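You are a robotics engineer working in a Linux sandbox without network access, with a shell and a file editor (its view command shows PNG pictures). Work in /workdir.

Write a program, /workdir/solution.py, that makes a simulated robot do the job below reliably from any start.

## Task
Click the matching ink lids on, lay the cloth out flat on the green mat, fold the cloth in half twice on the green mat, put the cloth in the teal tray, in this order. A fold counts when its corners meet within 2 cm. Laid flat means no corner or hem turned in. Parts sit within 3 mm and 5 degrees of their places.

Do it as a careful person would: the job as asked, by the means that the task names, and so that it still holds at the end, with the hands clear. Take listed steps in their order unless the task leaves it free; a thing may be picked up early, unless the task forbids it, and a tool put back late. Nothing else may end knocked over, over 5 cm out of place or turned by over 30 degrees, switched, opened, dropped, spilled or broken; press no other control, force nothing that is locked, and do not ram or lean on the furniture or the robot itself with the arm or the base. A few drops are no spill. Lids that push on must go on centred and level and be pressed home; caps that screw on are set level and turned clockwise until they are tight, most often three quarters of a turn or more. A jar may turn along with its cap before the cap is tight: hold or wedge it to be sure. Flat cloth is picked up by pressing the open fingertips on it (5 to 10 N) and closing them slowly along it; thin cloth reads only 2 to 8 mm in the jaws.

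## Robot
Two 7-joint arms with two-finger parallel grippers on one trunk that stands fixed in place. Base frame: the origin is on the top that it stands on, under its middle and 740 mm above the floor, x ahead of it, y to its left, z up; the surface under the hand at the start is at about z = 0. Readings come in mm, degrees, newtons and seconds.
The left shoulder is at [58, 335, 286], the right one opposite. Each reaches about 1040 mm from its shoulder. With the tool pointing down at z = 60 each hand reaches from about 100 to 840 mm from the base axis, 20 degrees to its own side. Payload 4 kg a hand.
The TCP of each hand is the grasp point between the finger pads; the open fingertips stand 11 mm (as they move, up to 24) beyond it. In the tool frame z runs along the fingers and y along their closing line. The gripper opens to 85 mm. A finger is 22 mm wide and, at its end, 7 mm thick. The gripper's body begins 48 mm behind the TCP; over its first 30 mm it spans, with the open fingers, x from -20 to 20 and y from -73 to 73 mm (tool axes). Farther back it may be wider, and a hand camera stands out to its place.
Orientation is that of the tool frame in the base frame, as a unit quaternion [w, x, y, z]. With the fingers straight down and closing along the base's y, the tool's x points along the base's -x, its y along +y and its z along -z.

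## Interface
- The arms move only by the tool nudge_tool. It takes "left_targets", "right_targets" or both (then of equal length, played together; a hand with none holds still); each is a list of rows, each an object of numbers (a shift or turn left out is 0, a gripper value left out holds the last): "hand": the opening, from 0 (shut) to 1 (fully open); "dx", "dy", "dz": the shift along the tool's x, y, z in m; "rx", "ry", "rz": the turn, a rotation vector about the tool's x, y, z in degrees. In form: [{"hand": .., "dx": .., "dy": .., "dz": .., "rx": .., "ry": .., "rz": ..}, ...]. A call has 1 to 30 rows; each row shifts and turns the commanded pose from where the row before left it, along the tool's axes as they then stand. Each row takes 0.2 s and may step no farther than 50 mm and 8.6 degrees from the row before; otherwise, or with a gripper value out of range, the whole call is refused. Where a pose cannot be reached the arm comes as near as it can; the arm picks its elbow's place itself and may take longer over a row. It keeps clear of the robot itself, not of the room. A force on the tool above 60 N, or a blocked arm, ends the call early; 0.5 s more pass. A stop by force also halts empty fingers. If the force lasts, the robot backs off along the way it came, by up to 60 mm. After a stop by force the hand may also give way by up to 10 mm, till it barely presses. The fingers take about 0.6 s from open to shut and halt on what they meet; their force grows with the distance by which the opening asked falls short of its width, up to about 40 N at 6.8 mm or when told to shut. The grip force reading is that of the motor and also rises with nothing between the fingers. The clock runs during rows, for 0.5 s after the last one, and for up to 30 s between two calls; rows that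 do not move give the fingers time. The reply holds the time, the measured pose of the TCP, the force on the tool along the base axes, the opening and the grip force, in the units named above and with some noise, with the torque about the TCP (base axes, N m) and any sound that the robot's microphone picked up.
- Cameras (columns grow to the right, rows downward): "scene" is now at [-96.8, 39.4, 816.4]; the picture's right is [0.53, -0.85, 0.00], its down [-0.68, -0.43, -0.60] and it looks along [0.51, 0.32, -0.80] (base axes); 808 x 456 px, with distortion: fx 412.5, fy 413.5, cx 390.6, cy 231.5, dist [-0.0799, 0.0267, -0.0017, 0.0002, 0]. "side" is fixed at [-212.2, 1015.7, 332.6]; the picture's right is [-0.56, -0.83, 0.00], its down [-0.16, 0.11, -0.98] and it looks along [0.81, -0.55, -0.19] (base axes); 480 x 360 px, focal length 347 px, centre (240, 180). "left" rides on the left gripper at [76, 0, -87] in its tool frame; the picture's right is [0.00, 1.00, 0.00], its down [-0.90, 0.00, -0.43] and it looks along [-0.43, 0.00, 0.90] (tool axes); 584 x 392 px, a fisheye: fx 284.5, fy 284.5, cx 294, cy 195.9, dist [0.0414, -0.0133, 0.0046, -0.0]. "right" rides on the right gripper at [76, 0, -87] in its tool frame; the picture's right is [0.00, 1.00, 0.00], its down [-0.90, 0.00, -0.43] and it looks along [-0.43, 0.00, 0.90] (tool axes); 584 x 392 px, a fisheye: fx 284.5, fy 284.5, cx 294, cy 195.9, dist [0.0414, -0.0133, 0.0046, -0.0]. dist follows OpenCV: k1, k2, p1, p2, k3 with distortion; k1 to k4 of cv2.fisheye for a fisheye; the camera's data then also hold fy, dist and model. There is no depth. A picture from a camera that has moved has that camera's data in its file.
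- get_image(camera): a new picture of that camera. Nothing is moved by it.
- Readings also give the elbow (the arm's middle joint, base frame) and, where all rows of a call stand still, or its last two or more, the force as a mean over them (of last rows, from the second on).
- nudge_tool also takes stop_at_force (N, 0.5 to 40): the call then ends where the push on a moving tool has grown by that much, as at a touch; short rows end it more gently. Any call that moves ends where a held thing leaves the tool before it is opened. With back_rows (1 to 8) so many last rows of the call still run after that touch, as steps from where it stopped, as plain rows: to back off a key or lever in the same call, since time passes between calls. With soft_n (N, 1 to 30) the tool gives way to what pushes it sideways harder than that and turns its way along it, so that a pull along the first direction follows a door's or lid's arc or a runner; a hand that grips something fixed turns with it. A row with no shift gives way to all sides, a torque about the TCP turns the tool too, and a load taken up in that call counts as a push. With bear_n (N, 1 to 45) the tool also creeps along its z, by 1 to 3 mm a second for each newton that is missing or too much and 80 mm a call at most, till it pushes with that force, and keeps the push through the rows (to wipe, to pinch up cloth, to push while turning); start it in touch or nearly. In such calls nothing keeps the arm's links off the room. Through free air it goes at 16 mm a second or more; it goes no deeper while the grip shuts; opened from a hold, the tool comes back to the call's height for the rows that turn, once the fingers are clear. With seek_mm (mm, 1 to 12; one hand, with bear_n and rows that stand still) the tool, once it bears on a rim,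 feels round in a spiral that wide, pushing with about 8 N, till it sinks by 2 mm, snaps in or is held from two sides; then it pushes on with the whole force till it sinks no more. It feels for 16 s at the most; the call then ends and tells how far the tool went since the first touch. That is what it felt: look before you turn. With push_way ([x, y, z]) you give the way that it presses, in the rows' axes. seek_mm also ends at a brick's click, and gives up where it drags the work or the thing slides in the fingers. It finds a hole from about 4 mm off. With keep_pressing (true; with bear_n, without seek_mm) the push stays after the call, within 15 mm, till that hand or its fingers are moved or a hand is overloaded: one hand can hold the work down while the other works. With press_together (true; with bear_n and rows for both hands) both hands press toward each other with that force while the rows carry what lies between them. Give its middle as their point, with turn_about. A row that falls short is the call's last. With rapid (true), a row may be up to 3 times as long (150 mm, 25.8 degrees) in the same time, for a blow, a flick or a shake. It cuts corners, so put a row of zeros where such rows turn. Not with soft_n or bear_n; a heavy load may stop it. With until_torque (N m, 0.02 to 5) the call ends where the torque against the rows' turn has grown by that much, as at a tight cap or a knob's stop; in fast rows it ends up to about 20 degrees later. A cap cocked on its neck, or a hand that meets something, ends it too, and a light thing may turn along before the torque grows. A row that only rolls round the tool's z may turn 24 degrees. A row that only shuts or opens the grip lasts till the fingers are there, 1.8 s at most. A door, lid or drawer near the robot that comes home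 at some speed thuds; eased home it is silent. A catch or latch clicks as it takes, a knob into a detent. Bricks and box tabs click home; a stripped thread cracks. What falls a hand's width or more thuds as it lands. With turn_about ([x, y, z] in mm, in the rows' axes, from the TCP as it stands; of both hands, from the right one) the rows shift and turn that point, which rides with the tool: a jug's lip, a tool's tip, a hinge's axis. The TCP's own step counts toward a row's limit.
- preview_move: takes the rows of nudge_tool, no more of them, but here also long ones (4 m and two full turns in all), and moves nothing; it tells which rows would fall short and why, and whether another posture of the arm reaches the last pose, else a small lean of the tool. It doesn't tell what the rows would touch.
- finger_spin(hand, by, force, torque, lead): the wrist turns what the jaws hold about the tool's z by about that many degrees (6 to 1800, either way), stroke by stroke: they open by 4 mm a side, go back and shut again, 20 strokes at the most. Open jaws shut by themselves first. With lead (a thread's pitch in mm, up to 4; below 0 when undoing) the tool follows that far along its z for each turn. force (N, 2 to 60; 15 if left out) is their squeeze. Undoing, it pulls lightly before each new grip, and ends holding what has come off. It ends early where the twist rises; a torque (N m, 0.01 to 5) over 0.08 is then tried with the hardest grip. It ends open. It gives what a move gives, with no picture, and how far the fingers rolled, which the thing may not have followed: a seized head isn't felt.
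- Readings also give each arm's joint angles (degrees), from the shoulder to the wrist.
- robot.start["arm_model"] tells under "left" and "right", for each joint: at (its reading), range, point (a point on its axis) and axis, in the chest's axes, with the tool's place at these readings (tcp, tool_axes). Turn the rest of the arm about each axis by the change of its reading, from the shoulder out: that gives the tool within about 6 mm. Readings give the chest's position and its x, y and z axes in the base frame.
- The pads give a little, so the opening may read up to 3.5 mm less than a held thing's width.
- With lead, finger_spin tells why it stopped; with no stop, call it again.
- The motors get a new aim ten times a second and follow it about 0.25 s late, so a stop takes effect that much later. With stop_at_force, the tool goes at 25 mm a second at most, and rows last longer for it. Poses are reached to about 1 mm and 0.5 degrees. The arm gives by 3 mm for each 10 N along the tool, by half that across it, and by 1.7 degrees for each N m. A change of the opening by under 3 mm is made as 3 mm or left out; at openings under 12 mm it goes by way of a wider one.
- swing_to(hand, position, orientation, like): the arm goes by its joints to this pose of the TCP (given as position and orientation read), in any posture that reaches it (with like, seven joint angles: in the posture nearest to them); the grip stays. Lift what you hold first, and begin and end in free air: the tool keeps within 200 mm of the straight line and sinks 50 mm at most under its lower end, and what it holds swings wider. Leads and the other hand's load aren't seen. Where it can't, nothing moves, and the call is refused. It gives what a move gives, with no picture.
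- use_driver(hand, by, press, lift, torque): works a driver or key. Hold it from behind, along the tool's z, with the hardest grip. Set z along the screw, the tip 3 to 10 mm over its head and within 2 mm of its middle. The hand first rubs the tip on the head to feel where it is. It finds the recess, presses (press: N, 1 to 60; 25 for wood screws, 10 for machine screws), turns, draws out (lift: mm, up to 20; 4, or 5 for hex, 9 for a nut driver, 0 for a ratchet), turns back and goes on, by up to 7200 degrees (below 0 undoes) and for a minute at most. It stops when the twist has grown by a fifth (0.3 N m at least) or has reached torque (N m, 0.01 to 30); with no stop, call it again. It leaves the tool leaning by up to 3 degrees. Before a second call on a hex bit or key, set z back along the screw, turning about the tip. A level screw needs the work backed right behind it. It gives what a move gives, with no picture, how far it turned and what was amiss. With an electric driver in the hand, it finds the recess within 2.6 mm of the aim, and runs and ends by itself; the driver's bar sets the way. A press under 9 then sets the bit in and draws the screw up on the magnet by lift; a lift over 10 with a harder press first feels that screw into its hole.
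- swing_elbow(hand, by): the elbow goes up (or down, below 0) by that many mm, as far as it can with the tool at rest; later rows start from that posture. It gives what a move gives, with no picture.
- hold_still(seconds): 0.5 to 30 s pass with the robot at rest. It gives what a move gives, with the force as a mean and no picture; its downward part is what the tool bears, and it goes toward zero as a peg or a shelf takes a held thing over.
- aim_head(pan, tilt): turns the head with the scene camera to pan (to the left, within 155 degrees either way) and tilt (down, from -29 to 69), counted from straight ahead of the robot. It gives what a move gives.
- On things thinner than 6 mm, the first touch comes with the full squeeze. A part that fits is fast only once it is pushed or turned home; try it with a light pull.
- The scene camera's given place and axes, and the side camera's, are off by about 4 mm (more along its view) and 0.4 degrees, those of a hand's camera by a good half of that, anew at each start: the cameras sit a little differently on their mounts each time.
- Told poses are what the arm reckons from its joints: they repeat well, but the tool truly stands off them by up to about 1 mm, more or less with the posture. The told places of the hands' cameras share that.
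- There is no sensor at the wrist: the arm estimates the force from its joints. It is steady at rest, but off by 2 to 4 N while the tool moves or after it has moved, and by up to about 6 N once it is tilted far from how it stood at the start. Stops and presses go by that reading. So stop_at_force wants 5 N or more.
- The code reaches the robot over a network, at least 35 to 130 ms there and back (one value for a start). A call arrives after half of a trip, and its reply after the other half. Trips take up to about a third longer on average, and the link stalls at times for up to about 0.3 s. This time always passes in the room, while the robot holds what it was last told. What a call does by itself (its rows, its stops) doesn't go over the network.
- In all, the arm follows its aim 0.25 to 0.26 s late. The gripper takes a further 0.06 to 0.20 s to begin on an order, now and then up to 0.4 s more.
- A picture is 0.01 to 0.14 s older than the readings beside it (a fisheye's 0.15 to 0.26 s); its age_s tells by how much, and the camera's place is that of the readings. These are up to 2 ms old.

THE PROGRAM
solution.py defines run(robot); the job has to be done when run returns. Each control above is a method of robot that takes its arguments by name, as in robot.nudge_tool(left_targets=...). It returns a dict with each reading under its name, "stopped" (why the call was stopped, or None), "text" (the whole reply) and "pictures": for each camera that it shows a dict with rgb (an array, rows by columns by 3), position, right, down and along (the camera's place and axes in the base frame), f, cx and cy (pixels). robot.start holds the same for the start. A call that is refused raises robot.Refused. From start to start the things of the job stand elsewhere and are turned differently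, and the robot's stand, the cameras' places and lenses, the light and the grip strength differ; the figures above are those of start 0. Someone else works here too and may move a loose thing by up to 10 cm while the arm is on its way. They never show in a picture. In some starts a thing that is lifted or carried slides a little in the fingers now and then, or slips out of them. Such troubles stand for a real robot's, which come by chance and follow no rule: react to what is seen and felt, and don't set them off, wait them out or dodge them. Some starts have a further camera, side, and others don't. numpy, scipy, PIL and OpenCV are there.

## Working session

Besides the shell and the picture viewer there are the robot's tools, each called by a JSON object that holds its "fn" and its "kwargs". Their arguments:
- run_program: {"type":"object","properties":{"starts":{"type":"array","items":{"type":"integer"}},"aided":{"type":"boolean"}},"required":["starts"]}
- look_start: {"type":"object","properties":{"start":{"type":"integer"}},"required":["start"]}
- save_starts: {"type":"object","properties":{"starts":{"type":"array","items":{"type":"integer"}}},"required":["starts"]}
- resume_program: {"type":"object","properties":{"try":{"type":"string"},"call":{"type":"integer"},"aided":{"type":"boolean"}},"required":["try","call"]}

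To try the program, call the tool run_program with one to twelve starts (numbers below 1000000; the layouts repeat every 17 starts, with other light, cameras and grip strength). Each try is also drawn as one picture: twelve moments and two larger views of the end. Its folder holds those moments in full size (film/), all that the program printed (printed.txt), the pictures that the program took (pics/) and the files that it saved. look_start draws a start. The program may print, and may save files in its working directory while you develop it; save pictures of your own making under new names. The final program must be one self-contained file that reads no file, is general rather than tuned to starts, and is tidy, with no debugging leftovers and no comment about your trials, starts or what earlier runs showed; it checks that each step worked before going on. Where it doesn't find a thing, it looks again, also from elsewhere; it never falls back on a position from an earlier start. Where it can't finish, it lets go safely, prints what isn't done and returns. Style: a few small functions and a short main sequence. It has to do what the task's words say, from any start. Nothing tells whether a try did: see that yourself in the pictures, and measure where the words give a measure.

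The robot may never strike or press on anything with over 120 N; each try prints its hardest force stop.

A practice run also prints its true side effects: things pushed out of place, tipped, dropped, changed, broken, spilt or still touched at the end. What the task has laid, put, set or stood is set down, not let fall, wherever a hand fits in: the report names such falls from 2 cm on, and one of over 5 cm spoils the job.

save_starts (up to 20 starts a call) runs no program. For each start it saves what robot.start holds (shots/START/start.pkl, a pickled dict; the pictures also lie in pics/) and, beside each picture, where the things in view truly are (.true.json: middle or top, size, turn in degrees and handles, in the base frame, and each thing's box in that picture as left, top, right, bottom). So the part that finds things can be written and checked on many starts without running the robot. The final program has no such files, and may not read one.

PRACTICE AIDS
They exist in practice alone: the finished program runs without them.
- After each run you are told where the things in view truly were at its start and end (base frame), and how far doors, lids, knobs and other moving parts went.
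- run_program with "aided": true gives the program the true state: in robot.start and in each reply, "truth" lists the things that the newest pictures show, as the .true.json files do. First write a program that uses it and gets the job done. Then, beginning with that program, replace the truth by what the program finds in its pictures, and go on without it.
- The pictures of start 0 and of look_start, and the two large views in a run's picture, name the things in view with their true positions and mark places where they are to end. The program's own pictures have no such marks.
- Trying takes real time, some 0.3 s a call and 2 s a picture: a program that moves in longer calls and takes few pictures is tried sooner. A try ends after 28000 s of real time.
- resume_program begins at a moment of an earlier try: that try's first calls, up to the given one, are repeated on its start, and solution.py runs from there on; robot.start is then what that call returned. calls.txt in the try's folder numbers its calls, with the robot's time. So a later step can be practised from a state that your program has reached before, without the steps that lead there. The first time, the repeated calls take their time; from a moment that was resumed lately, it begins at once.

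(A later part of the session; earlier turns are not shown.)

```bash
cd /workdir; sed -n 414,690p dev/cloth.py; cat dev/m3.py; cat dev/m4.py
```

```text
def lay_flat(arms, mat, block, cloth, folded):
    """Spread the cloth from one side after another; where that leads nowhere, open it out anew."""
    cloth, flat = smooth(arms, mat, cloth)
    for done in range(5):
        if flat:
            return cloth
        hold = next_hold(cloth, mat, np.zeros(2))
        if done or (folded and cloth.area < 0.62 * CLOTH.prod()):
            cloth, hold = open_out(arms, mat, block, cloth)
        for _ in range(P['passes']):
            ends, out, span = hold
            log('PASS', out, [mat.own(e).round().tolist() for e in ends], gap(ends, SHOULDER[R][:2]).min())  #DBG
            if gap(ends, SHOULDER[R][:2]).min() > 950 or gap(*ends) < 90:
                break
            near = mat.at(-10, 50 * out[1]) if out[1] else mat.at(-390, -170)
            near = near if spread(arms, mat, block, *hold) else cloth.middle
            cloth, flat = smooth(arms, mat, find_cloth(arms, mat, near))
            if flat:
                return cloth
            hold = next_hold(cloth, mat, out)
    raise Trouble('the cloth does not lie flat')


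# ---------------------------------------------------------------- folding


def peek(arms, what):  #DBG
    if P.get('peek'): arms.look('side'); report(arms, 'PEEK ' + what)  #DBG


def report(arms, what):  #DBG
    if 'cloth' not in arms.truth: return log(what)  #DBG
    k, m = np.array(arms.truth['cloth']['own_corners'], float), Frame(np.array(arms.truth['green mat']['top'][:2]), 45, (380, 360))  #DBG
    d = gap(k[:, None], k[None]); pairs = min(((d[0, 1], d[2, 3]), (d[0, 3], d[1, 2])), key=max)  #DBG
    log(what, np.c_[m.own(k[:, :2]), k[:, 2]].round().astype(int).tolist(), 'pairs', np.array(pairs).round(), 'all', round(d.max()), 'open', arms.truth['cloth']['lies_open'])  #DBG


def fold_first(arms, mat, cloth):
    """Lift the cloth by its midline, so that its halves hang together, and lay it down with the crease on the left."""
    flat = Frame.round(cloth.outline, mat.yaw)
    corners = cloth.corners()
    near, far = corners[np.argsort(flat.own(corners)[:, 0])].reshape(2, 2, 2).mean(1) - 1.5 * mat.axes[1]
    grips = [Grip(R, near + P['in1R'] * way(flat.yaw), flat.yaw, 38, P['open1']), Grip(L, far - P['in1L'] * way(flat.yaw), flat.yaw, 10, P['open1'])]
    drop = flat.size[1] / 2 - 27
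    crease = drop + 32 - mat.size[1] / 2
    at = lambda b, z, lean=0, opening=0: {g.hand: held(g.hand, mat.at(mat.own(g.xy)[0], crease + b), z, mat.yaw, g.tilt, lean, opening) for g in grips}
    if not (pinch(arms, grips) and arms.move({g.hand: g.at(22) for g in grips}, step=15) and holds_cloth(arms, grips)):
        return unpinch(arms, grips)
    arms.insist({g.hand: g.at(drop + 35) for g in grips}, at(-280, drop + 25), step=30)
    peek(arms, 'hang1')  #DBG
    arms.insist(at(-150, drop - 18, 10), at(-75, 60, 25), at(-25, 18, 35), at(0, 8, 35), step=18)
    arms.insist(at(0, 8, 35, 18))
    arms.insist(at(18, 30, 35, 18), at(18, 120, 10, 18), step=15)


def on_crease(xy, z, bar, opening=0):
    """The goal for the left hand at a crease that runs along bar, with the cloth to its right."""
    return {L: held(L, xy, z, bar, 0, 15, opening)}


def take_crease(arms, xy, bar, thickness):
    """Rest one fingertip on the cloth at xy and push the crease up against it with the other, which slides on the mat."""
    lean = lambda opening: int(min(60 * thickness / (opening + 7), 18))
    at = lambda z, opening: {L: held(L, xy + opening / 2 * way(bar + 90), z, bar, 0, lean(opening), opening)}
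    arms.move(at(110, 46), at(40, 46))
    if not arms.halted(at(14, 46), step=5, stop_at_force=14):
        arms.move(at(P['zc'], 46), step=7)
        log('NOTE', arms.reading[L + '_force'], arms.aim[L])  #DBG
        arms.insist(*(at(P['zc'], opening) for opening in range(41, 10, -5)), at(2, 0))
    arms.squeeze(L)
    log('GRIP', arms.opening(L))  #DBG
    return 1 < arms.opening(L) < 14


def leave_crease(arms):
    here = arms.aim[L]
    arms.insist({L: (here + [0, 0, 2, 0, 0, 0], 20)})
    arms.insist({L: here + np.r_[11 * way(here[3] + 90), 25, 0, 0, 0]}, {L: here + np.r_[8 * way(here[3] + 90), 90, 0, 0, 0]}, step=15)


def tow_to_edge(arms, mat, strip, edge, bite, thickness):
    """Draw the strip round a bend, like a trailer, till it lies across the mat and its leading end juts over the table's edge."""
    nose = max(20, mat.own(strip.at(strip.size[0] / 2, -strip.size[1] / 2))[1] - edge + 14)
    hitch, goal = strip.at(strip.size[0] / 2 - nose, bite - strip.size[1] / 2), edge + P['jut'] - nose
    arm, ahead = gap(hitch, strip.middle), heading(hitch - strip.middle)
    length, turn = arm + strip.size @ strip.size / 12 / arm, mat.yaw + 86 - strip.yaw
    turn += 4 * (turn > -30)
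    place = lambda t, radius: hitch + length * (way(ahead + t) - way(ahead)) + radius * (way(ahead + t + 90) - way(ahead + 90))
    radius = min(range(0, 400, 4), key=lambda radius: abs(mat.own(place(turn, radius))[1] - edge)) if turn < -30 else 0
    a, b = mat.own(place(turn, radius))
    if take_crease(arms, hitch, strip.yaw - 180, thickness):
        bend = [on_crease(place(t, radius), 10, strip.yaw + t - 180) for t in np.linspace(0, turn, 13 if radius else 3)]
        log('NOTE tow', length, radius, a, b)  #DBG
        arms.move(*bend, on_crease(mat.at(a + 0.45 * (goal - b), goal), 10, strip.yaw + turn - 180), step=25)
    leave_crease(arms)


def edgewise(xy, z, bar, lean, opening=0):
    """The goal for the left hand with the middle of its fingertips at xy, z, leant so far to the left of bar."""
    yaw, pitch, roll = (Rotation.from_rotvec(np.r_[way(bar), 0] * -lean, degrees=True) * attitude(bar, 15)).as_euler('ZYX', degrees=True)
    return {L: (pose(xy, z, yaw, -pitch, wrap(roll - 180)), opening)}


def feel_edge(arms, mat):
    """How far to the left of the mat's middle the table ends, felt from the side till two touches agree."""
    at = lambda b, z=0, lean=85: edgewise(mat.at(0, b), z, mat.yaw, lean, 38)
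    side, felt = mat.size[1] / 2, [np.inf]
    arms.move(at(side + 90, 150, 40), at(side + 90, 45, 75))
    if not arms.halted(at(side + 90), step=8, stop_at_force=12):
        for step in (5, 2, 2, 2, 2):
            arms.move(at(side), step=step, stop_at_force=7)
            felt.append(mat.own(arms.tip(L)[:2])[1])
            log('NOTE touch', felt[-1], arms.reading[L + '_force'], arms.reading['stopped'])  #DBG
            arms.move(at(felt[-1] + 9))
            if abs(felt[-1] - felt[-2]) < 3:
                break
    arms.move(at(side + 70, 60, 70), at(side + 60, 160, 30))
    if len(felt) < 2 or abs(felt[-1] - felt[-2]) >= 3:
        raise Trouble('the edge of the table cannot be felt')
    return felt[-1]


class End:
    """The end of the strip that juts over the table's edge, and the place on it that the left hand takes."""

    def __init__(self, mat, strip, edge):
        self.out, self.bar, self.length = way(strip.yaw), strip.yaw - 90, strip.size[0]
        self.hem = strip.at(self.length / 2, strip.size[1] / 2 - P['grip2'])
        self.jut = mat.own(self.hem)[1] - edge

    def at(self, depth, z=0, opening=0, lean=85):
        return edgewise(self.hem - depth * self.out, z, self.bar, lean, opening)

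    def resting(self, depth, opening):
        """The goal that has the end lying level on the lower finger."""
        return self.at(depth, opening / 2 + 1, opening)


def take_end(arms, end):
    """Lift the drooping end level, draw it out far enough and close on its faces; true if both layers are held."""
    depth, low = end.jut - 3.5, -5 - max(end.jut - 24, 0)
    arms.move(end.at(-28, 150, 38, 40), end.at(-28, 30, 38, 70), end.at(-24, low, 38, 70))
    arms.move(end.at(depth - 6, low, 38, 70), end.at(depth - 2, low + 3, 38), end.at(depth, low + 5, 38), step=15)
    arms.move(end.at(depth * 0.7, 10, 38), end.resting(depth * 0.6, 38), end.resting(min(depth, P['depth']), 38), step=5)
    arms.insist(*(end.resting(min(depth, P['depth']), opening) for opening in (30, 22, 14, 0)))
    if depth < P['depth']:
        arms.squeeze(L)
        log('GRIP', arms.opening(L), 'depth', depth)  #DBG
        end.hem = end.hem + (P['depth'] - depth) * end.out
        arms.insist(end.resting(depth - 2, 0), step=4)
        arms.insist(end.resting(depth, 16))
        arms.insist(end.resting(P['depth'], 16), end.resting(P['depth'], 0), step=4)
    arms.squeeze(L)
    log('GRIP', arms.opening(L), 'depth', depth)  #DBG
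    peek(arms, 'taken')  #DBG
    if 1.5 < arms.opening(L) < 5.5:
        return True
    arms.insist(end.resting(P['depth'], 30))
    arms.insist(end.resting(-28, 30), end.at(-28, 150, 38, 40), step=20)
    return False


def fold_second(arms, end):
    """Turn the end that the left hand holds over like a page, and press the corners down."""
    reach = end.length - 2 * P['depth'] - P['short']
    page = lambda t: end.at(P['depth'] + reach * (1 - np.cos(np.pi * t)) / 2, P['z2'] * t + P['apex'] * end.length * np.sin(np.pi * t), 0, np.interp(t, (0, P['tl']), (85, -P['lean2'])))
    if arms.halted(*map(page, np.linspace(0, 1, 13)[1:]), step=18):
        return let_go(arms, [L], 18)
    peek(arms, 'over')  #DBG
    leave = lambda back, z, lean=-P['lean2']: end.at(P['depth'] + reach + back, z, 20, lean)
    arms.insist(leave(0, P['z2'] + 5))
    arms.insist(leave(36, P['z2'] + 9), leave(42, 120, -30), step=15)
    peek(arms, 'left')  #DBG
    pat(arms, end.hem - (end.length - 18) * end.out + (P['grip2'] - 16) * way(end.bar + 180), end.bar)


def pat(arms, xy, yaw):
    """Press the loose corners down on one another."""
    at = lambda z: {L: (over(L, xy, z, yaw), 0)}
    arms.move(at(90), at(40))
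    arms.move(at(4), step=8)
    log('NOTE pat', arms.reading[L + '_force'])  #DBG
    arms.insist(at(90))


def is_rectangle(cloth, size, tolerance):
    """Whether the outline has four straight sides of these lengths."""
    corners = cloth.corners()
    sides = gap(corners, np.roll(corners, 1, 0))
    off = min((sides - np.tile(sizes, 2) for sizes in (size, size[::-1])), key=lambda d: np.abs(d).max())
    bent = max(abs(cv2.pointPolygonTest(np.float32(corners), tuple(map(float, xy)), True)) for xy in cloth.outline[::3])
    log('VERDICT', size, sides, off, bent, gap(corners[0], corners[2]) - gap(corners[1], corners[3]), cloth.area / CLOTH.prod() * 100, 'rumpled', cloth.rumpled())  #DBG
    return max(np.abs(off).max(), bent + 4) < tolerance


def as_strip(cloth, mat, size):
    """The rectangle of the once folded cloth, with the crease on its right; its leading end may be out of sight."""
    seen = max((Frame.round(cloth.outline, mat.yaw + turn) for turn in (90, 180)), key=lambda frame: frame.size[0])
    jutting = mat.own(cloth.outline)[:, 1].max() > mat.size[1] / 2 + 12
    if abs(seen.size[1] - size[1]) < 16 and seen.size[0] > size[0] - (75 if jutting else 16):
        return Frame(seen.at((size[0] + 3 - seen.size[0]) / 2 * jutting, 0), seen.yaw, size)


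def corners_meet(cloth, strip):
    """Whether the packet is smooth and square, and nothing juts far beyond the corners that lay still."""
    beyond = (strip.own(cloth.outline) * (-1, 1) - strip.size / 2)
    beyond = np.maximum(beyond[np.linalg.norm(beyond, axis=1) < 40].max(0, initial=-40), 0)
    log('VERDICT beyond', beyond)  #DBG
    return is_rectangle(cloth, strip.size / (2, 1), P['tol2']) and cloth.rumpled() < 60 and np.linalg.norm(beyond) < P['beyond']


def fold_twice(arms, mat, edge, cloth):
    """Fold the flat cloth; returns the packet, or None if a fold went wrong."""
    size = flat_frame(cloth, mat).size / (1, 2)
    fold_first(arms, mat, cloth)
    cloth = find_cloth(arms, mat, mat.at(-30, -80), 400, 6)
    if not is_rectangle(cloth, size, P['tol1']):
        report(arms, 'STAGE BAD STRIP')  #DBG
        return None
    for bite, thickness in P['bites']:
        report(arms, 'STAGE STRIP')  #DBG
        strip = as_strip(cloth, mat, size)
        if not strip:
            return None
        end = End(mat, strip, edge)
        log('NOTE strip', strip.yaw - mat.yaw, strip.size, end.jut)  #DBG
        if end.jut < 10 or abs(strip.yaw - mat.yaw - 90) > 8:
            tow_to_edge(arms, mat, strip, edge, bite, thickness)
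        elif take_end(arms, end):
            fold_second(arms, end)
            cloth = find_cloth(arms, mat, strip.at(-size[0] / 4, 0), 330, 8)
            report(arms, 'STAGE PACKET'); arms.look('side')  #DBG
            return Frame.round(cloth.outline, mat.yaw) if corners_meet(cloth, strip) else None
        cloth = find_cloth(arms, mat, mat.at(-10, 60), 400, 6)


# ---------------------------------------------------------------- into the tray

def way_into_tray(tray, hitch, ahead, packet):
    """The stages that draw the packet over the rim in a curve that leaves it square in the tray."""
    goal, final = tray.at(*(packet.size[::-1] / 2 - P['nose']) * (1, -1)), tray.yaw - P['final']
    scale = gap(hitch, goal)
    knots = [hitch, hitch + 0.39 * scale * way(ahead), goal - 0.9 * scale * way(final), goal]
    stages, axle = [], hitch - 131 * way(ahead)
    for t in np.linspace(0, 1, 25):
        xy = np.array([(1 - t) ** 3, 3 * t * (1 - t) ** 2, 3 * t * t * (1 - t), t ** 3]) @ knots
        axle = xy - 131 * unit(xy - axle)
        z = min(np.interp(tray.outside(xy), (30, 110), (48, 18)), 16 + 0.4 * gap(xy, goal))
        stages.append(leaning(xy, z, heading(xy - axle) - 90))
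    return stages


def put_in_tray(arms, mat, packet):
    """Tow the packet by the corner where its creases meet, since all its layers are tied there."""
    for _ in range(P['tows']):
        tray = find_green(arms, 'tray', mat.at(300, 0), 26, (170, 270))
        cloth = find_cloth(arms, mat, packet.middle, 350, 8)
        expected = mat.yaw + np.interp(mat.own(cloth.middle)[0], (30, 300), (43, -35))
        tip = max(cloth.corners(), key=lambda xy: xy @ way(expected))
        ahead = heading(tip - cloth.middle)
        hitch = tip - P['bite2'] * way(ahead)
        if take_crease(arms, hitch, ahead - 90, P['thick4']):
            arms.move(*way_into_tray(tray, hitch, ahead, packet), step=18)
        leave_crease(arms)
        cloth = find_cloth(arms, mat, arms.tip(L)[:2] - 70 * way(arms.aim[L][3] + 90), 380, 10)
        report(arms, 'STAGE TRAY'); arms.look('side')  #DBG
        log('NOTE tray', tray.outside(cloth.outline).max())  #DBG
        is_rectangle(cloth, packet.size, 0)  #DBG
        if tray.outside(cloth.outline).max() < 3:
            return
        packet = Frame(cloth.middle, packet.yaw, packet.size)
    raise Trouble('the cloth is not in the tray')


# ---------------------------------------------------------------- the job

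def run(robot):
    arms = Arms(robot)
    pick = lambda *v: v[arms.rng.integers(len(v))]
    P.update(flip=pick(False, False, True), grip2=pick(56, 62))
    log('PARAM', P['flip'], P['grip2'])
    try:
        mat = find_green(arms, 'mat', way(45) * 850, 2, (300, 460))
        ink = put_lids_on(arms, mat)
        log('STAGE LIDS', arms.reading['time_s'])
        edge = feel_edge(arms, mat)
        home = find_block(arms, ink.middle)
        cloth = find_cloth(arms, mat, mat.at(-300, -130), 430, 8)
        block = clear_mat(arms, mat, home, cloth)
        for _ in range(3):
            cloth = lay_flat(arms, mat, block, cloth)
            report(arms, 'STAGE FLAT')
            packet = fold_twice(arms, mat, edge, cloth)
            if packet:
                break
            cloth = find_cloth(arms, mat, mat.middle)
        else:
            raise Trouble('the cloth is not folded')
        put_in_tray(arms, mat, packet)
        block = find_block(arms, block.middle)
        if gap(block.middle, home.middle) > 30:
            move_block(arms, block, home.middle)
        log('STAGE DONE', arms.reading['time_s'])
    except Trouble as t:
        log('FAILED', t, arms.reading['time_s'])


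# ---------------------------------------------------------------- the job

def run(robot):
    arms = Arms(robot)
    try:
        mat = find_green(arms, 'mat', way(45) * 850, 2, (300, 460))
        ink = put_lids_on(arms, mat)
        log('STAGE LIDS', arms.reading['time_s'])
        edge = feel_edge(arms, mat)
        home = find_block(arms, ink.middle)
        cloth = find_cloth(arms, mat, mat.at(-300, -130), 430, 8)
        block = clear_mat(arms, mat, home, cloth)
        for done in range(4):
            cloth = lay_flat(arms, mat, block, cloth, done > 0)
            report(arms, 'STAGE FLAT')
            packet = fold_twice(arms, mat, edge, cloth)
            log('STAGE GOOD' if packet else 'STAGE REJECTED')
            if packet and done:
                break
            cloth = find_cloth(arms, mat, mat.middle)
    except Trouble as t:
        log('FAILED', t, arms.reading['time_s'])
```

```bash
cd /workdir; cat dev/vision.py dev/lids.py dev/table.py
```

```text
# ---------------------------------------------------------------- seeing

HUES = {'red': (-28, 28, 0.28), 'green': (-143, -100, 0.12), 'blue': (115, 185, 0.12),
        'mat': (-178, -143, 0.2), 'wood': (-100, -32, 0.17)}   # from, to, least saturation


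def project(picture, points):
    """The pixels at which a picture shows these points; NaN for those behind the camera."""
    rays = np.asarray(points, float) - picture['position']
    x, y, z = (rays @ np.asarray(picture[axis]) for axis in ('right', 'down', 'along'))
    k = list(picture.get('dist', [0] * 5))
    z = np.where(z > 1, z, np.nan)
    if picture.get('model') == 'fisheye':
        r = np.hypot(x, y) + 1e-9
        t = np.arctan2(r, z)
        scale = t * np.polyval([*k[3::-1], 1], t * t) / r
        u, v = x * scale, y * scale
    else:
        x, y = x / z, y / z
        r2 = np.where(x * x + y * y < 3, x * x + y * y, np.nan)
        scale = np.polyval([k[4], k[1], k[0], 1], r2)
        u = x * scale + 2 * k[2] * x * y + k[3] * (r2 + 2 * x * x)
        v = y * scale + 2 * k[3] * x * y + k[2] * (r2 + 2 * y * y)
    return picture['cx'] + picture['f'] * u, picture['cy'] + picture.get('fy', picture['f']) * v


class View:
    """A picture redrawn as a map of the level plane at height z, round a centre."""

    def __init__(self, picture, centre, half, z, grain=1.0):
        self.eye, self.z, self.grain = np.asarray(picture['position'], float), z, grain
        self.origin = np.asarray(centre[:2], float) - half
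        ticks = np.arange(0, 2 * half, grain)
        self.xy = self.origin + np.dstack(np.meshgrid(ticks, ticks))
        u, v = project(picture, np.dstack([self.xy, np.full(self.xy.shape[:2], z)]))
        u, v = (np.nan_to_num(c, nan=-9).astype(np.float32) for c in (u, v))
        rgb = cv2.GaussianBlur(picture['rgb'].astype(np.float32), (0, 0), 0.6)
        self.rgb = cv2.remap(rgb, u, v, cv2.INTER_LINEAR)
        self.seen = (u > 1) & (v > 1) & (u < rgb.shape[1] - 2) & (v < rgb.shape[0] - 2)
        if picture.get('model') == 'fisheye':
            du, dv = (u - picture['cx']) / picture['f'], (v - picture['cy']) / picture['f']
            self.seen &= (np.hypot(du, dv) < 1.03) & ((dv < 0.11) | ((abs(du) < 0.28) & (dv < 0.5)))
        r, self.light, b = np.moveaxis(np.log(self.rgb + 4), 2, 0)
        self.redness, self.blueness = r - self.light, b - self.light

    def coloured(self, name):
        low, high, least = HUES[name]
        hue = np.degrees(np.arctan2(self.blueness, self.redness))
        return (self.seen & ((hue - low) % 360 < high - low) & (self.rgb.max(2) > 25)
                & (np.hypot(self.redness, self.blueness) > least))

    def disc(self, diameter):
        return cv2.getStructuringElement(cv2.MORPH_ELLIPSE, (int(diameter / self.grain) | 1,) * 2)

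    def tidied(self, mask, bridge, least):
        """The mask without gaps under bridge mm and without parts thinner than least mm."""
        mask = cv2.morphologyEx(mask.astype(np.uint8), cv2.MORPH_CLOSE, self.disc(bridge))
        return cv2.morphologyEx(mask, cv2.MORPH_OPEN, self.disc(least)) > 0

    def blobs(self, mask, smallest, largest):
        """The connected parts of a mask whose area in square mm is in the range, large ones first."""
        labels, count = ndimage.label(mask)
        areas = np.bincount(labels.ravel(), minlength=count + 1) * self.grain ** 2
        return [labels == i for i in np.argsort(-areas) if i and smallest <= areas[i] <= largest]

    def at(self, mask, xy):
        """The values of a map at these places."""
        col, line = np.moveaxis((np.asarray(xy) - self.origin) / self.grain, -1, 0)
        return ndimage.map_coordinates(mask.astype(np.float32), [np.atleast_1d(line), np.atleast_1d(col)], order=1)

    def drawn(self, xy, z):
        """Where the map shows a point that is at height z."""
        return self.eye[:2] + (xy - self.eye[:2]) * (self.eye[2] - self.z) / (self.eye[2] - z)

    def inside(self, points):
        """How far each place of the map lies within the hull of the points, in mm."""
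        hull = cv2.convexHull(np.float32(points))[:, 0]
        sides = np.roll(hull, -1, 0) - hull
        inward = sides[:, ::-1] * [-1, 1] / (np.linalg.norm(sides, axis=1, keepdims=True) + 1e-9)
        return (self.xy @ inward.T - (hull * inward).sum(1)).min(2)


def rectangle(centre, yaw, length, width):
    return np.array([centre + a * length / 2 * way(yaw) + b * width / 2 * way(yaw + 90)
                     for a, b in ((1, 1), (-1, 1), (-1, -1), (1, -1))])


# ---------------------------------------------------------------- the ink lids

COLOURS = ('red', 'green', 'blue')
LID = ((39, 0), (39, 16))                    # outlines as squares: side and height, mm
PAD = ((39, 10), (39, 17), (29, 25.5))
LID_ON_PAD = ((39, 10), (39, 33))
BLOCK = (190, 56)
PAD_PITCH = 65
PAD_RISE = 17                                # a seated lid is this much higher than a lying one


class Ink:
    """The places of the pads and of the loose lids, by colour."""

    def __init__(self, pads, lids):
        self.pads, self.lids = pads, lids
        first, last = max(combinations(pads.values(), 2), key=lambda ends: gap(*ends))
        self.middle, self.yaw = (first + last) / 2, heading(last - first)

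    def from_block(self, points):
        """How far points lie outside the block, in mm; below 0 on it."""
        over = np.abs((points - self.middle) @ np.array([way(self.yaw), way(self.yaw + 90)]).T) - (95, 28)
        return over.max(-1)

    def room(self, points, colour):
        """How near the points come to the block or to a lid of another colour."""
        others = [gap(points, xy).min() - 24 for c, xy in self.lids.items() if c != colour]
        return min([self.from_block(points).min(), *others])


def colour_spots(view, colour):
    """The middle of each patch of an ink colour, and how clearly it shows the dark rim of a pad."""
    lines = cv2.morphologyEx(np.log(view.rgb.max(2) + 4), cv2.MORPH_BLACKHAT, view.disc(11))
    patches = view.blobs(view.tidied(view.tidied(view.coloured(colour), 1, 3), 7, 13), 450, 4200)
    inner = lambda middle: gap(view.xy, middle) < 17
    middles = [view.xy[patch].mean(0) for patch in patches]
    return [(middle, np.percentile(lines[inner(middle)], 92)) for middle in middles]


def row_misfit(spots):
    """How far three spots are from being the row of pads, in mm."""
    first, middle, last = min(((a, b, c) for i in range(3) for a, b, c in [np.roll(spots, i, 0)]),
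                              key=lambda r: gap((r[0] + r[2]) / 2, r[1]))
    return gap((first + last) / 2, middle) + abs(gap(first, last) - 2 * PAD_PITCH) / 2


def ink_things(picture, z=17):
    """The pads and lids that a picture shows, or None if it doesn't show the row of pads."""
    view = View(picture, (450, 350), 400, z, 1.5)
    spots = [colour_spots(view, colour) for colour in COLOURS]
    cost = lambda three: row_misfit([s[0] for s in three]) - 10 * min(sum(s[1] for s in three), 1)
    pads = min(product(*spots), key=cost, default=None)
    if pads is None or row_misfit([s[0] for s in pads]) > 14:
        return None
    lids = {colour: min((s for s in found if s is not pad), key=lambda s: gap(s[0], pad[0]))[0]
            for colour, found, pad in zip(COLOURS, spots, pads) if len(found) > 1}
    return Ink({colour: pad[0] for colour, pad in zip(COLOURS, pads)}, lids)


def fit_square(picture, colour, near, shape):
    """Place and yaw of the thing of this colour and shape that a close picture shows near a place."""
    view = View(picture, near, 60, shape[-1][1], 1.0)
    patches = view.blobs(view.tidied(view.coloured(colour), 7, 9), 500, 4200)
    if not patches:
        return None
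    patch = view.inside(view.xy[min(patches, key=lambda p: gap(view.xy[p].mean(0), near))]) > -0.5
    other = np.any([view.coloured(name) for name in HUES if name != colour], 0)
    votes = patch * 1.0 - (other & ~patch) - 0.15 * ~patch

    def cover(p):
        corners = [view.drawn(rectangle(p[:2], p[2], side, side), z) for side, z in shape]
        return np.clip(view.inside(np.vstack(corners)) / 1.5 + 0.5, 0, 1)

    loss = lambda p: -(cover(p) * votes).sum()
    start = min((np.r_[view.xy[patch].mean(0), yaw] for yaw in range(0, 90, 10)), key=loss)
    best = optimize.minimize(loss, start, method='Nelder-Mead', options={
        'initial_simplex': start + np.vstack([np.zeros(3), np.diag([3, 3, 6])]), 'xatol': 0.1, 'fatol': 0.2}).x
    covered = cover(best) > 0.5
    fit_square.q = ((covered & patch).sum() / covered.sum(), (covered & patch).sum() / patch.sum(), view.seen[covered].mean())  #DBG
    log('   fit', colour, best, np.round(fit_square.q, 2).tolist())  #DBG
    whole = view.seen[covered].mean() > 0.97 and (covered & patch).sum() > 0.5 * covered.sum()
    return (best[:2], best[2]) if whole else None


def find_ink(arms, colour=None):
    """Look for the pads, and for the lid of a colour, from one place after another."""
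    found = None
    for xy, z, yaw in (((450, 420), 260, 20), ((470, 300), 280, -10), ((400, 480), 230, 50)):
        arms.go(L, raised(arms.aim[L], 130), pose(xy, z, yaw))
        for camera in ('scene', L):
            ink = ink_things(arms.look(camera))
            log('   ink', ink and (np.round(list(ink.pads.values())).tolist(), {c: np.round(v).tolist() for c, v in ink.lids.items()}))  #DBG
            if ink and colour in (None, *ink.lids):
                return ink
            found = ink or found
    if not found:
        raise Trouble('the ink pads cannot be found')
    return found


def raised(p, z):
    return np.array([*p[:2], max(p[2], z), *p[3:]])


def lid_pose(xy, rise, yaw, tilt):
    """The pose of a hand that holds a lid whose foot is at the height rise."""
    return pose(xy, rise + 10 + 11 * abs(np.sin(np.radians(tilt))), yaw, tilt, beyond=15)


def lid_grasp(ink, colour, xy, yaws):
    """The yaw at the lid, the yaw at its pad and the tilt for both: in reach, with room for the fingers."""
    options = []
    for yaw, pad_yaw in product(yaws, (ink.yaw, ink.yaw + 180)):
        fingers = np.vstack([rectangle(xy + side * way(yaw + 90), yaw, 22, 9) for side in (-31, 31)])
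        tilt = next((t for t in range(0, -36, -1) if reaches(L, lid_pose(xy, 0, yaw, t))
                     and reaches(L, lid_pose(ink.pads[colour], PAD_RISE, pad_yaw, t))), None)
        if tilt is not None:
            tight = max(0, 5 - ink.room(fingers, colour))
            options.append((3 * tight - tilt + 0.05 * (abs(wrap(yaw - 20)) + abs(wrap(pad_yaw - 20))), yaw, pad_yaw, tilt))
    if not options:
        raise Trouble(f'the {colour} lid lies out of reach')
    return min(options)[1:]


def close_look(arms, colour, shape, xy, yaw, tilt):
    """Hover short of a place and fit the square thing there, from a second spot if need be."""
    for back, aside in ((42, 0), (30, 20), (55, -20)):
        if not arms.go(L, lid_pose(xy - back * way(yaw) + aside * way(yaw + 90), 45, yaw, tilt)):
            raise Trouble(f'the hand was stopped near the {colour} lid or pad')
        picture = arms.look(L)
        found = fit_square(picture, colour, xy, shape)
        if found:
            return *found, picture
    raise Trouble(f'the {colour} lid or pad is no longer where it was')


def upside_down(picture, xy, z):
    """Whether the lid shows the dark lines of its hollow side."""
    view = View(picture, xy, 30, z, 1.0)
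    lines = cv2.morphologyEx(np.log(view.rgb.max(2) + 4), cv2.MORPH_BLACKHAT, view.disc(15))
    log('   hollow', 100 * np.percentile(lines[gap(view.xy, xy) < 18], 90))  #DBG
    return np.percentile(lines[gap(view.xy, xy) < 18], 90) > 0.28


def pick_lid(arms, ink, colour):
    """Take the lid by two sides; returns the yaw and tilt with which it goes on its pad, and whether it is upside down."""
    xy = ink.lids.get(colour, ink.pads[colour])
    rise = 20 if ink.from_block(xy) < -5 else 0
    shape = [(side, z + rise) for side, z in LID]
    yaw, _, tilt = lid_grasp(ink, colour, xy, [outward(L, xy)])
    arms.go(L, (lid_pose(xy, 90, yaw, tilt), 52))
    for _ in range(4):
        seen, turn, picture = close_look(arms, colour, shape, xy, yaw, tilt)
        better, pad_yaw, tilt = lid_grasp(ink, colour, seen, turn + 90 * np.arange(4))
        steady = gap(seen, xy) < 8 and abs(wrap(better - yaw)) < 8
        xy, yaw = seen, better
        if steady:
            break
    arms.go(L, lid_pose(xy, rise + 24, yaw, tilt))
    if not arms.go(L, lid_pose(xy, rise, yaw, tilt), step=5, stop_at_force=9):
        arms.go(L, arms.aim[L] + [0, 0, 2, 0, 0, 0])
    arms.go(L, (arms.aim[L], 0))
    if not holds_lid(arms):
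        raise Trouble(f'the {colour} lid was missed')
    return pad_yaw, tilt, not rise and upside_down(picture, xy, LID[1][1])


def holds_lid(arms):
    return 35 < arms.opening(L) < 43


def carry_lid(arms, xy, yaw, tilt):
    """Carry the lid low, just clear of the other things."""
    above = lid_pose(xy, 45, yaw, tilt)
    arms.go(L, raised(arms.aim[L], above[2]), above, step=30)
    if not holds_lid(arms):
        raise Trouble('a lid slipped from the fingers')


def press_lid(arms, xy, yaw, tilt):
    """Lower the lid onto its pad, feel for the fit and press; true if it clicked home."""
    arms.go(L, lid_pose(xy, 38, yaw, tilt), lid_pose(xy, PAD_RISE + 13, yaw, tilt), step=15)
    arms.heard = ''
    arms.go(L, lid_pose(xy, PAD_RISE - 3, yaw, tilt), step=2, stop_at_force=6)
    downward = attitude(yaw, tilt).inv().apply([0, 0, -1]).tolist()
    entered = lambda: arms.pose(L)[2] < lid_pose(xy, PAD_RISE + 5, yaw, tilt)[2]
    plain, seek = {}, {'seek_mm': 6}
    for manner in (plain, seek, plain) if entered() or 'snap' in arms.heard else (seek, plain):
        arms.nudge({L: [{}] * 8}, bear_n=20, push_way=downward, **manner)
        arms.ease(L)
        if 'snap' in arms.heard:
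            return True
    return False


def set_lid_aside(arms, ink, mat, colour, tilt):
    """Put the lid down on a free spot of the mat, where it settles level; returns the spot and the hand's yaw."""
    spots = [mat.at(a, b) for a in (-130, -80, -30) for b in (-50, 10, 70, 130)]
    spot = max(spots, key=lambda xy: min(ink.room(xy[None], colour), 120) - 0.3 * gap(xy, SHOULDER[L][:2]))
    yaw = outward(L, spot) + 90
    carry_lid(arms, spot, yaw, tilt)
    arms.go(L, lid_pose(spot, 2, yaw, tilt), step=5, stop_at_force=6)
    return spot, yaw


def turn_over(arms, xy, yaw):
    """Turn a lid that lies between the fingers onto its side, and from there upright."""
    at = lambda z, tilt, opening: (pose(xy, z, yaw, tilt, beyond=19), opening)
    for before, after in ((13, 24), (22, 14)):
        arms.go(L, (arms.aim[L], 54))
        arms.go(L, at(30, arms.aim[L][4], 54), at(30, -35, 54), at(before, -35, 54), step=10)
        arms.go(L, at(before, -35, 0))
        if not holds_lid(arms):
            return
        arms.go(L, at(40, -35, 0), at(40, 55, 0), step=15)
        arms.go(L, at(after, 55, 0), step=3, stop_at_force=6)
        arms.look('side')  #DBG


def put_lid_on(arms, mat, colour):
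    ink = find_ink(arms, colour)
    yaw, tilt, hollow = pick_lid(arms, ink, colour)
    if hollow or P.get('flip') and not P.update(flip=False):  #DBG
    #if hollow:
        turn_over(arms, *set_lid_aside(arms, ink, mat, colour, tilt))
        raise Trouble(f'the {colour} lid lay upside down')
    pad = ink.pads[colour]
    try:
        for _ in range(2):
            carry_lid(arms, pad - 42 * way(yaw), yaw, tilt)
            pad, turn, _ = close_look(arms, colour, PAD, pad, yaw, tilt)
            yaw += wrap(turn - yaw, 90)
            if holds_lid(arms) and press_lid(arms, pad, yaw, tilt):
                return
        raise Trouble(f'the {colour} lid did not click')
    except Trouble:
        if holds_lid(arms):
            set_lid_aside(arms, ink, mat, colour, tilt)
        raise


def let_go_of_lid(arms):
    arms.go(L, (arms.aim[L], 54))
    arms.go(L, raised(arms.aim[L], 100))


def put_lids_on(arms, mat):
    for colour in COLOURS:
        for tries_left in range(7, -1, -1):
            try:
                put_lid_on(arms, mat, colour)
                break
            except Trouble as trouble:
                log('TROUBLE', trouble)  #DBG
                if not tries_left:
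                    raise
            finally:
                let_go_of_lid(arms)
    return find_ink(arms)


# ---------------------------------------------------------------- mat, tray and cloth in pictures

class Frame:
    """A level rectangle. Its own axes: a along yaw, b to the left of that."""

    def __init__(self, middle, yaw, size):
        self.middle, self.yaw, self.size = np.asarray(middle, float), yaw, np.asarray(size, float)
        self.axes = np.array([way(yaw), way(yaw + 90)])

    @classmethod
    def round(cls, points, yaw):
        """The smallest rectangle round the points, its first axis within 45 degrees of yaw."""
        yaw += wrap(cv2.minAreaRect(np.float32(points))[2] - yaw, 90)
        own = points @ np.array([way(yaw), way(yaw + 90)]).T
        low, high = own.min(0), own.max(0)
        return cls((low + high) / 2 @ np.array([way(yaw), way(yaw + 90)]), yaw, high - low)

    def at(self, a, b):
        return self.middle + np.array([a, b]) @ self.axes

    def own(self, xy):
        return (xy - self.middle) @ self.axes.T

    def outside(self, xy):
        """How far points lie outside the rectangle; below 0 within it."""
        return (np.abs(self.own(xy)) - self.size / 2).max(-1)


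def green_thing(picture, near, z, sides):
    """The green or teal rectangle with sides in that range whose top is at height z, or None."""
    view = View(picture, near, 450, z, 2.0)
    green = view.seen & (view.redness < -0.1) & (view.blueness > 1.3 * view.redness)
    for least in (21, 3):
        for part in view.blobs(view.tidied(green, 5, least), 3e3, 2e5):
            frame = Frame.round(view.xy[part], heading(view.xy[part].mean(0)))
            if sides[0] < frame.size.min() and frame.size.max() < sides[1]:
                log('   green', frame.middle, frame.yaw, frame.size)  #DBG
                return frame


def cloth_mask(view, mat):
    """The largest pale patch on the table that has not the colour of the wood, the mat or the tray."""
    a, b = np.moveaxis(mat.own(view.xy), 2, 0)
    table = view.seen & (b < mat.size[1] / 2 + 20) & (b > -400) & (a < 440)
    chroma = np.dstack([view.redness, view.blueness])
    wood = np.median(chroma[table & view.coloured('wood')], 0)
    green = table & (view.redness < -0.15)
    green = np.median(chroma[green], 0) if green.sum() > 500 else wood - (0.6, -0.2)
    pale = table & (view.blueness > 0.6 * wood[1]) & (view.redness > 0.4 * green[0]) & (view.redness < wood[0] + 0.1)
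    core = view.blobs(view.tidied(pale & (view.blueness < 0.15), 1, 25), 3000, 2e5)
    if not core:
        return None
    own, beyond = np.median(chroma[core[0]], 0), mat.outside(view.xy)
    off, teal = gap(chroma, own), np.where(beyond > 10, gap(chroma, own + (-0.22, 0.12)), 1)
    mask = table & (off < np.min([0.6 * gap(chroma, wood), gap(chroma, green), teal], 0)) & (off < 0.3)
    labels, _ = ndimage.label(ndimage.binary_fill_holes(view.tidied(view.tidied(mask, 1, 5), 5, 9)))
    mask = labels == np.bincount(labels[core[0] & (labels > 0)], minlength=2).argmax()
    return mask & (beyond < -4) if (mask & (beyond > 0)).sum() * view.grain ** 2 < 600 else mask


class Cloth:
    """The outline of the cloth as seen from above."""

    def __init__(self, view, mask):
        self.view, self.mask = view, mask
        line = max(cv2.findContours(mask.astype(np.uint8), cv2.RETR_EXTERNAL, cv2.CHAIN_APPROX_NONE)[0], key=len)[:, 0]
        self.outline = view.xy[line[:, 1], line[:, 0]]
        self.middle, self.area = view.xy[mask].mean(0), mask.sum() * view.grain ** 2
        self.whole = not (ndimage.binary_dilation(mask, iterations=3) & ~ndimage.binary_erosion(view.seen)).any()

    def within(self, tip, depth):
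        """The place on the cloth so far in from a tip of its outline."""
        near = self.view.xy[self.mask & (gap(self.view.xy, tip) < 45)]
        return tip + depth * unit(near.mean(0) - tip)

    def squareness(self, tip):
        """How well the outline at a tip matches a square corner, from 0 to 1."""
        inward = heading(self.within(tip, 1) - tip)
        rays = self.view.xy - (tip - 3 * way(inward))
        near = np.linalg.norm(rays, axis=2) < 70
        wedge = (rays @ way(inward - 45) > 0) & (rays @ way(inward + 45) > 0)
        return (near & wedge & self.mask).sum() / (near & (wedge | self.mask)).sum()

    def rumpled(self):
        """The area of the dark lines that folds and ruffles cast well within the outline, in square mm."""
        view = self.view
        lines = cv2.morphologyEx(view.light, cv2.MORPH_BLACKHAT, view.disc(25)) > 0.15
        return (lines & (cv2.erode(self.mask.astype(np.uint8), view.disc(40)) > 0)).sum() * view.grain ** 2

    def corners(self):
        """The four points of the outline that span most, counterclockwise."""
        hull = cv2.approxPolyDP(cv2.convexHull(np.float32(self.outline)), 2, True)[:, 0]
        return np.array(max(combinations(hull, 4), key=lambda four: cv2.contourArea(np.array(four))), float)

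    def horns(self):
        """The two tips on either side of the deepest bay of the outline."""
        ends = np.sort(cv2.convexHull(np.float32(self.outline), returnPoints=False)[:, 0])
        stretches = [self.outline.take(range(i, j + 1), 0, mode='wrap') for i, j in zip(ends, [*ends[1:], ends[0] + len(self.outline)])]
        depth = lambda s: np.abs((s - s[0]) @ way(heading(s[-1] - s[0]) + 90)).max()
        bay = max(stretches, key=lambda s: depth(s) + min(gap(s[0], s[-1]) - 130, 0))
        return bay[[0, -1]]
```

```bash
cd /workdir; cat dev/shear.py; cat dev/s.sh; for r in 118 121 123 126; do echo == $r; python3 dev/shear.py $r; done
```

```text
import re,sys,glob,numpy as np
for run in sys.argv[1:]:
  for d in sorted(glob.glob(f'runs/{run}_*'),key=lambda d:int(d.split('start')[1])):
    out=[]
    for l in open(d+'/log.txt'):
        if l.startswith('STAGE STRIP'):
            k=np.array(eval(re.search(r'\[\[.*?\]\]',l).group(0)),float)
            dd=np.linalg.norm(k[:,None]-k[None],axis=2)
            pr=min((((0,1),(2,3)),((0,3),(1,2))),key=lambda p:max(dd[p[0]],dd[p[1]]))
            pr=sorted(pr,key=lambda p:k[list(p),0].mean()+k[list(p),1].mean())
            if not out: top=[max(p,key=lambda i:k[i,2]) for p in pr]
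            u=k[list(pr[1]),:2].mean(0)-k[list(pr[0]),:2].mean(0); L=np.linalg.norm(u); u/=L; v=np.array([-u[1],u[0]])
            s=[]
            for p in pr:
                t=[i for i in p if i in top]; t=t[0] if len(t)==1 else p[0]; b=[i for i in p if i!=t][0]
                e=k[t]-k[b]; s.append(f'({e[:2]@u:.0f},{e[:2]@v:.0f},z{k[t,2]:.0f}/{k[b,2]:.0f})')
            out.append(' '.join(s)+f' L{L:.0f}')
        elif l.startswith('STAGE PACKET'):
            k=np.array(eval(re.search(r'\[\[.*?\]\]',l).group(0)),int); out.append('PK'+str((k-np.r_[k[k[:,2].argmin(),:2],0]).tolist()).replace(' ','')); break
    print(d[5:],' | '.join(out))
cd /workdir; for d in $(ls -d runs/$1_* | sort -t t -k3 -n); do echo "== $d"; python3 - $d <<'PY'
import sys,re
out=[];t=0
for l in open(sys.argv[1]+'/log.txt'):
    m=re.match(r'\[\d+\] t=([\d.]+)',l)
    if m: t=int(float(m.group(1)))
    if l.startswith('PARAM'): out.append(l.strip()[6:40])
    elif l.startswith('TROUBLE'): out.append('T:'+l[8:].strip())
    elif l.startswith('PASS'): out.append('P'+re.search(r'\[.*?\]',l).group(0).replace('.0','').replace(' ',''))
    elif l.startswith('SLIDE'): out.append('s')
    elif l.startswith('NOTE rope') or l.startswith('NOTE hem'): out.append(l.split()[1]+l.split()[2][:3])
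    elif l.startswith('BRUSH'): out.append('b')
    elif l.startswith('NOTE lost'): out.append('lost')
    elif l.startswith('PEEK shaken'): out.append('TR')
    elif l.startswith('GRIP'): out.append('g'+'/'.join(re.findall(r'(?:\(|GRIP )([\d.]+)(?:,| |$)',l.strip())))
    elif l.startswith('NOTE strip'): out.append('jut'+l.split()[-1]+'@'+l.split()[2])
    elif l.startswith('VERDICT beyond'): out.append('bey'+l[15:].strip())
    elif l.startswith('VERDICT'): 
        m=re.search(r'\] \[.*?\] (\[.*?\]) ([\d.]+) .* rumpled ([\d.]+)',l); out.append(f"V{max(map(abs,eval(m.group(1)))):.0f}/{float(m.group(2)):.0f}/{float(m.group(3)):.0f}")
    elif l.startswith('STAGE'):
        m=re.search(r'pairs (\[.*?\]) all (\d+)',l); n=' '.join(w for w in l.split()[1:3] if w.isupper())
        out.append(('\n  ' if n in('FLAT','LIDS') else '')+f"{n}({t}"+((' '+(m.group(1).replace('.0','') if 'STRIP' in n else m.group(2))) if m and n!='FLAT' else '')+')')
    elif l.startswith('FAILED'): out.append(l.strip())
    elif 'passed its limit' in l or 'blocked' in l: out.append('!'+l.split()[0])
print(' '.join(out))
PY
done
== 118
118_start0 (6,0,z10/3) (-0,1,z5/3) L274 | (1,-1,z5/3) (5,-1,z1/-15) L272 | PK[[1,1,5],[-3,-7,6],[2,0,16],[0,0,3]]
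118_start1 
118_start2 (6,-0,z13/5) (3,-4,z5/3) L275 | (-4,4,z5/3) (1,-1,z9/-14) L271 | PK[[-3,-4,5],[-3,-6,6],[-5,-6,8],[0,0,3]]
118_start3 (6,2,z19/3) (4,1,z12/9) L274 | (6,-0,z12/3) (3,2,z12/9) L273 | (6,-0,z9/3) (3,2,z12/9) L273 | (3,2,z4/5) (0,-3,z3/6) L277 | (-1,3,z3/6) (-2,-1,z-37/-37) L252 | (-1,3,z3/6) (-2,-1,z-37/-37) L252 | (-1,3,z3/6) (-2,-1,z-37/-37) L252 | (-1,3,z3/6) (-2,-1,z-37/-37) L252 | (-1,3,z3/6) (-2,-1,z-37/-37) L252
118_start4 (5,-2,z4/3) (3,-1,z4/3) L274 | (0,1,z4/3) (-1,1,z-6/-19) L269 | PK[[-2,-1,4],[-5,1,8],[-6,7,8],[0,0,3]]
118_start5 (7,0,z5/3) (3,2,z4/3) L276 | (-2,-2,z4/3) (2,-2,z-27/-37) L252 | (-2,-2,z4/3) (2,-2,z-27/-37) L252 | (26,11,z5/20) (197,-15,z3/3) L112 | (-9,-3,z7/3) (-13,-50,z3/3) L272 | (17,34,z4/4) (14,2,z-18/-16) L266 | PK[[-24,37,4],[0,0,3],[-38,130,5],[11,17,3]]
118_start7 (7,-0,z12/6) (-1,6,z5/3) L272 | (6,3,z12/6) (-1,6,z5/3) L273 | (2,-6,z5/3) (-2,-2,z8/-10) L271 | PK[[13,8,5],[0,0,3],[-16,6,7],[8,6,3]]
118_start9 (4,1,z7/3) (2,-2,z6/3) L276 | (-2,-0,z6/3) (-4,-2,z6/1) L276 | (-1,-0,z6/3) (-1,-0,z9/1) L276 | (-1,-0,z6/3) (-2,-0,z8/1) L276 | (-2,-0,z6/3) (-1,-1,z14/1) L274 | (-2,-0,z6/3) (-2,-0,z7/1) L276
118_start11 (-2,-2,z4/3) (-1,-3,z4/3) L276 | (1,2,z4/3) (2,2,z-11/-12) L271 | PK[[-2,1,4],[11,-17,13],[2,-11,13],[0,0,3]]
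118_start12 
118_start13 (2,0,z12/8) (2,0,z5/3) L275 | (0,0,z5/3) (6,-1,z-4/-17) L271 | PK[[0,0,5],[0,-5,6],[-3,-2,9],[0,0,3]]
118_start14 
== 121
121_start1 (-1,10,z4/3) (-1,-3,z5/4) L277 | (10,6,z8/14) (13,-34,z0/1) L274 | (12,6,z8/15) (8,-38,z-20/-10) L267 | (12,6,z8/15) (4,-35,z-20/-12) L264 | (12,6,z8/15) (4,-33,z-22/-13) L262 | PK[[0,0,7],[18,-15,24],[-40,190,28],[5,-14,12]]
121_start3 (5,3,z17/3) (1,-2,z10/8) L274 | (-1,2,z10/8) (2,-4,z10/-12) L274 | PK[[-2,0,6],[0,2,8],[0,5,9],[0,0,4]]
121_start5 (10,0,z5/3) (4,-1,z5/3) L275 | (-3,-1,z5/3) (-9,-1,z2/-1) L275 | PK[[0,-3,5],[-21,38,12],[-24,33,15],[0,0,3]]
121_start6 (3,-0,z12/6) (3,-15,z17/15) L273 | (-4,15,z15/15) (-2,-1,z10/-5) L272 | PK[[0,0,5],[1,-1,7],[0,6,14],[16,11,5]]
121_start7 (5,7,z23/3) (1,0,z10/3) L273 | (0,0,z10/3) (3,-5,z9/-10) L272 | PK[[-2,0,8],[0,4,9],[-6,16,7],[0,0,3]]
121_start8 (9,1,z8/5) (1,-1,z8/6) L273 | (1,1,z8/7) (14,-3,z-10/-33) L261
121_start9 
121_start10 (2,2,z14/11) (1,0,z5/3) L275 | (0,0,z5/3) (9,0,z-6/-27) L269 | PK[[0,0,5],[7,0,8],[18,11,30],[0,0,3]]
121_start12 
121_start14 
121_start15 (2,-3,z3/3) (4,1,z10/6) L276 | (-2,-2,z12/6) (11,3,z1/-15) L271 | PK[[1,-2,4],[2,-11,9],[-3,-2,21],[0,0,3]]
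121_start16 (4,-0,z6/3) (6,-4,z11/3) L273 | (-4,4,z11/3) (2,1,z-3/-17) L271 | (-4,4,z11/3) (2,3,z-4/-17) L271 | (-4,4,z11/3) (3,4,z-4/-17) L272 | PK[[-2,-3,6],[-7,0,9],[1,3,10],[0,0,3]]
== 123
123_start0 (6,0,z5/3) (4,0,z5/3) L277 | (-2,-2,z5/3) (0,1,z-18/-25) L267 | (-2,-5,z5/3) (-1,2,z-16/-24) L268 | (-3,-5,z5/3) (-2,2,z-15/-24) L269 | (-3,-5,z6/3) (-2,1,z-15/-24) L269 | (-3,-3,z6/3) (-3,2,z-15/-21) L269
123_start1 (8,9,z6/5) (-3,-3,z6/5) L272 | (3,3,z6/6) (2,-16,z-1/-11) L274 | PK[[-3,3,5],[9,-5,5],[-7,0,7],[0,0,4]]
123_start2 
123_start4 (3,-2,z4/3) (4,2,z9/3) L275 | (-2,-1,z8/3) (10,3,z-24/-35) L258 | (-7,-4,z9/3) (8,4,z-12/-28) L265 | (-6,-4,z9/3) (11,3,z-19/-33) L259 | (-13,-10,z9/3) (3,5,z-5/-22) L266 | (-12,-13,z8/3) (13,3,z-9/-30) L261 | PK[[0,0,3],[-9,0,13],[-7,12,12],[-13,11,3]]
123_start5 (5,-2,z4/3) (4,-4,z6/3) L276 | (-2,1,z8/3) (-2,1,z-2/-12) L275 | PK[[-3,-2,5],[0,2,6],[2,2,8],[0,0,3]]
123_start6 (5,-5,z3/3) (4,0,z4/3) L277 | (-3,0,z4/3) (-3,1,z-3/-6) L276 | PK[[0,-3,4],[-11,22,14],[-13,24,14],[0,0,3]]
123_start8 (7,-3,z6/4) (4,-3,z11/8) L274 | (4,1,z6/4) (4,-2,z11/8) L274 | (8,3,z8/9) (9,-22,z-10/-12) L271 | PK[[-20,19,6],[0,0,4],[-22,9,8],[-18,11,7]]
123_start9 
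123_start10 (6,-2,z16/9) (4,-4,z10/7) L275 | (-4,3,z10/7) (1,1,z9/-13) L275 | (-4,3,z10/7) (3,0,z9/-15) L274 | PK[[-9,18,5],[0,0,3],[-7,3,7],[-5,21,3]]
123_start11 (7,2,z6/4) (7,3,z4/3) L278 | (-5,-2,z5/3) (4,-9,z-7/-23) L272 | PK[[2,-5,4],[-23,23,58],[-29,76,13],[0,0,3]]
123_start12 
123_start13 (2,4,z5/3) (3,1,z4/3) L277 | (2,5,z5/3) (1,2,z4/3) L274 | (2,6,z5/3) (3,1,z4/3) L275 | (0,6,z5/3) (3,1,z4/3) L275 | (12,1,z6/5) (19,-32,z-16/-18) L268 | PK[[-1,10,6],[26,-32,8],[-7,14,23],[0,0,5]]
== 126
126_start17 (5,-4,z5/5) (4,0,z9/3) L279 | (-2,-1,z10/3) (-4,-2,z1/-1) L279 | PK[[1,-2,8],[0,7,8],[-5,13,6],[0,0,3]]
126_start18 (6,-3,z4/4) (3,2,z4/3) L276 | (-3,-3,z4/3) (-4,0,z-5/-9) L274 | PK[[2,-2,4],[-8,12,12],[-10,15,13],[0,0,3]]
126_start19 (5,-1,z12/9) (3,-1,z4/3) L276 | (-4,1,z4/3) (-1,-0,z5/-10) L276 | PK[[-1,-3,5],[26,13,6],[4,-2,10],[0,0,3]]
126_start21 (5,0,z7/6) (3,0,z6/4) L277 | (-2,-1,z6/4) (-5,-1,z3/-5) L278 | PK[[0,-3,5],[-12,10,7],[-15,16,8],[0,0,3]]
126_start25 (6,0,z5/3) (5,0,z13/10) L274 | (-5,-1,z12/10) (-3,0,z-2/-6) L274 | PK[[1,-4,12],[-4,8,14],[-6,10,14],[0,0,10]]
126_start26 (5,3,z5/3) (-0,2,z10/3) L276
126_start27 (6,-2,z8/3) (7,-1,z4/3) L277 | (-6,1,z4/3) (2,1,z5/-12) L275 | PK[[-1,-4,4],[32,12,6],[-7,12,7],[0,0,3]]
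126_start29 (-12,50,z4/3) (11,2,z5/3) L316 | (-5,-1,z5/3) (3,-37,z-1/0) L315 | PK[[50,-28,7],[0,0,3],[42,-87,3],[41,-91,6]]
126_start30 
126_start31 (2,-15,z6/4) (-2,-1,z7/6) L276 | (9,1,z8/7) (-7,33,z-11/-9) L273 | PK[[-1,7,6],[34,1,15],[3,3,6],[0,0,4]]
126_start32 (8,-3,z9/4) (6,0,z4/3) L278 | (-2,-1,z4/3) (-6,1,z8/-1) L278 | PK[[1,-2,4],[6,0,6],[3,2,9],[0,0,3]]
126_start33 
```

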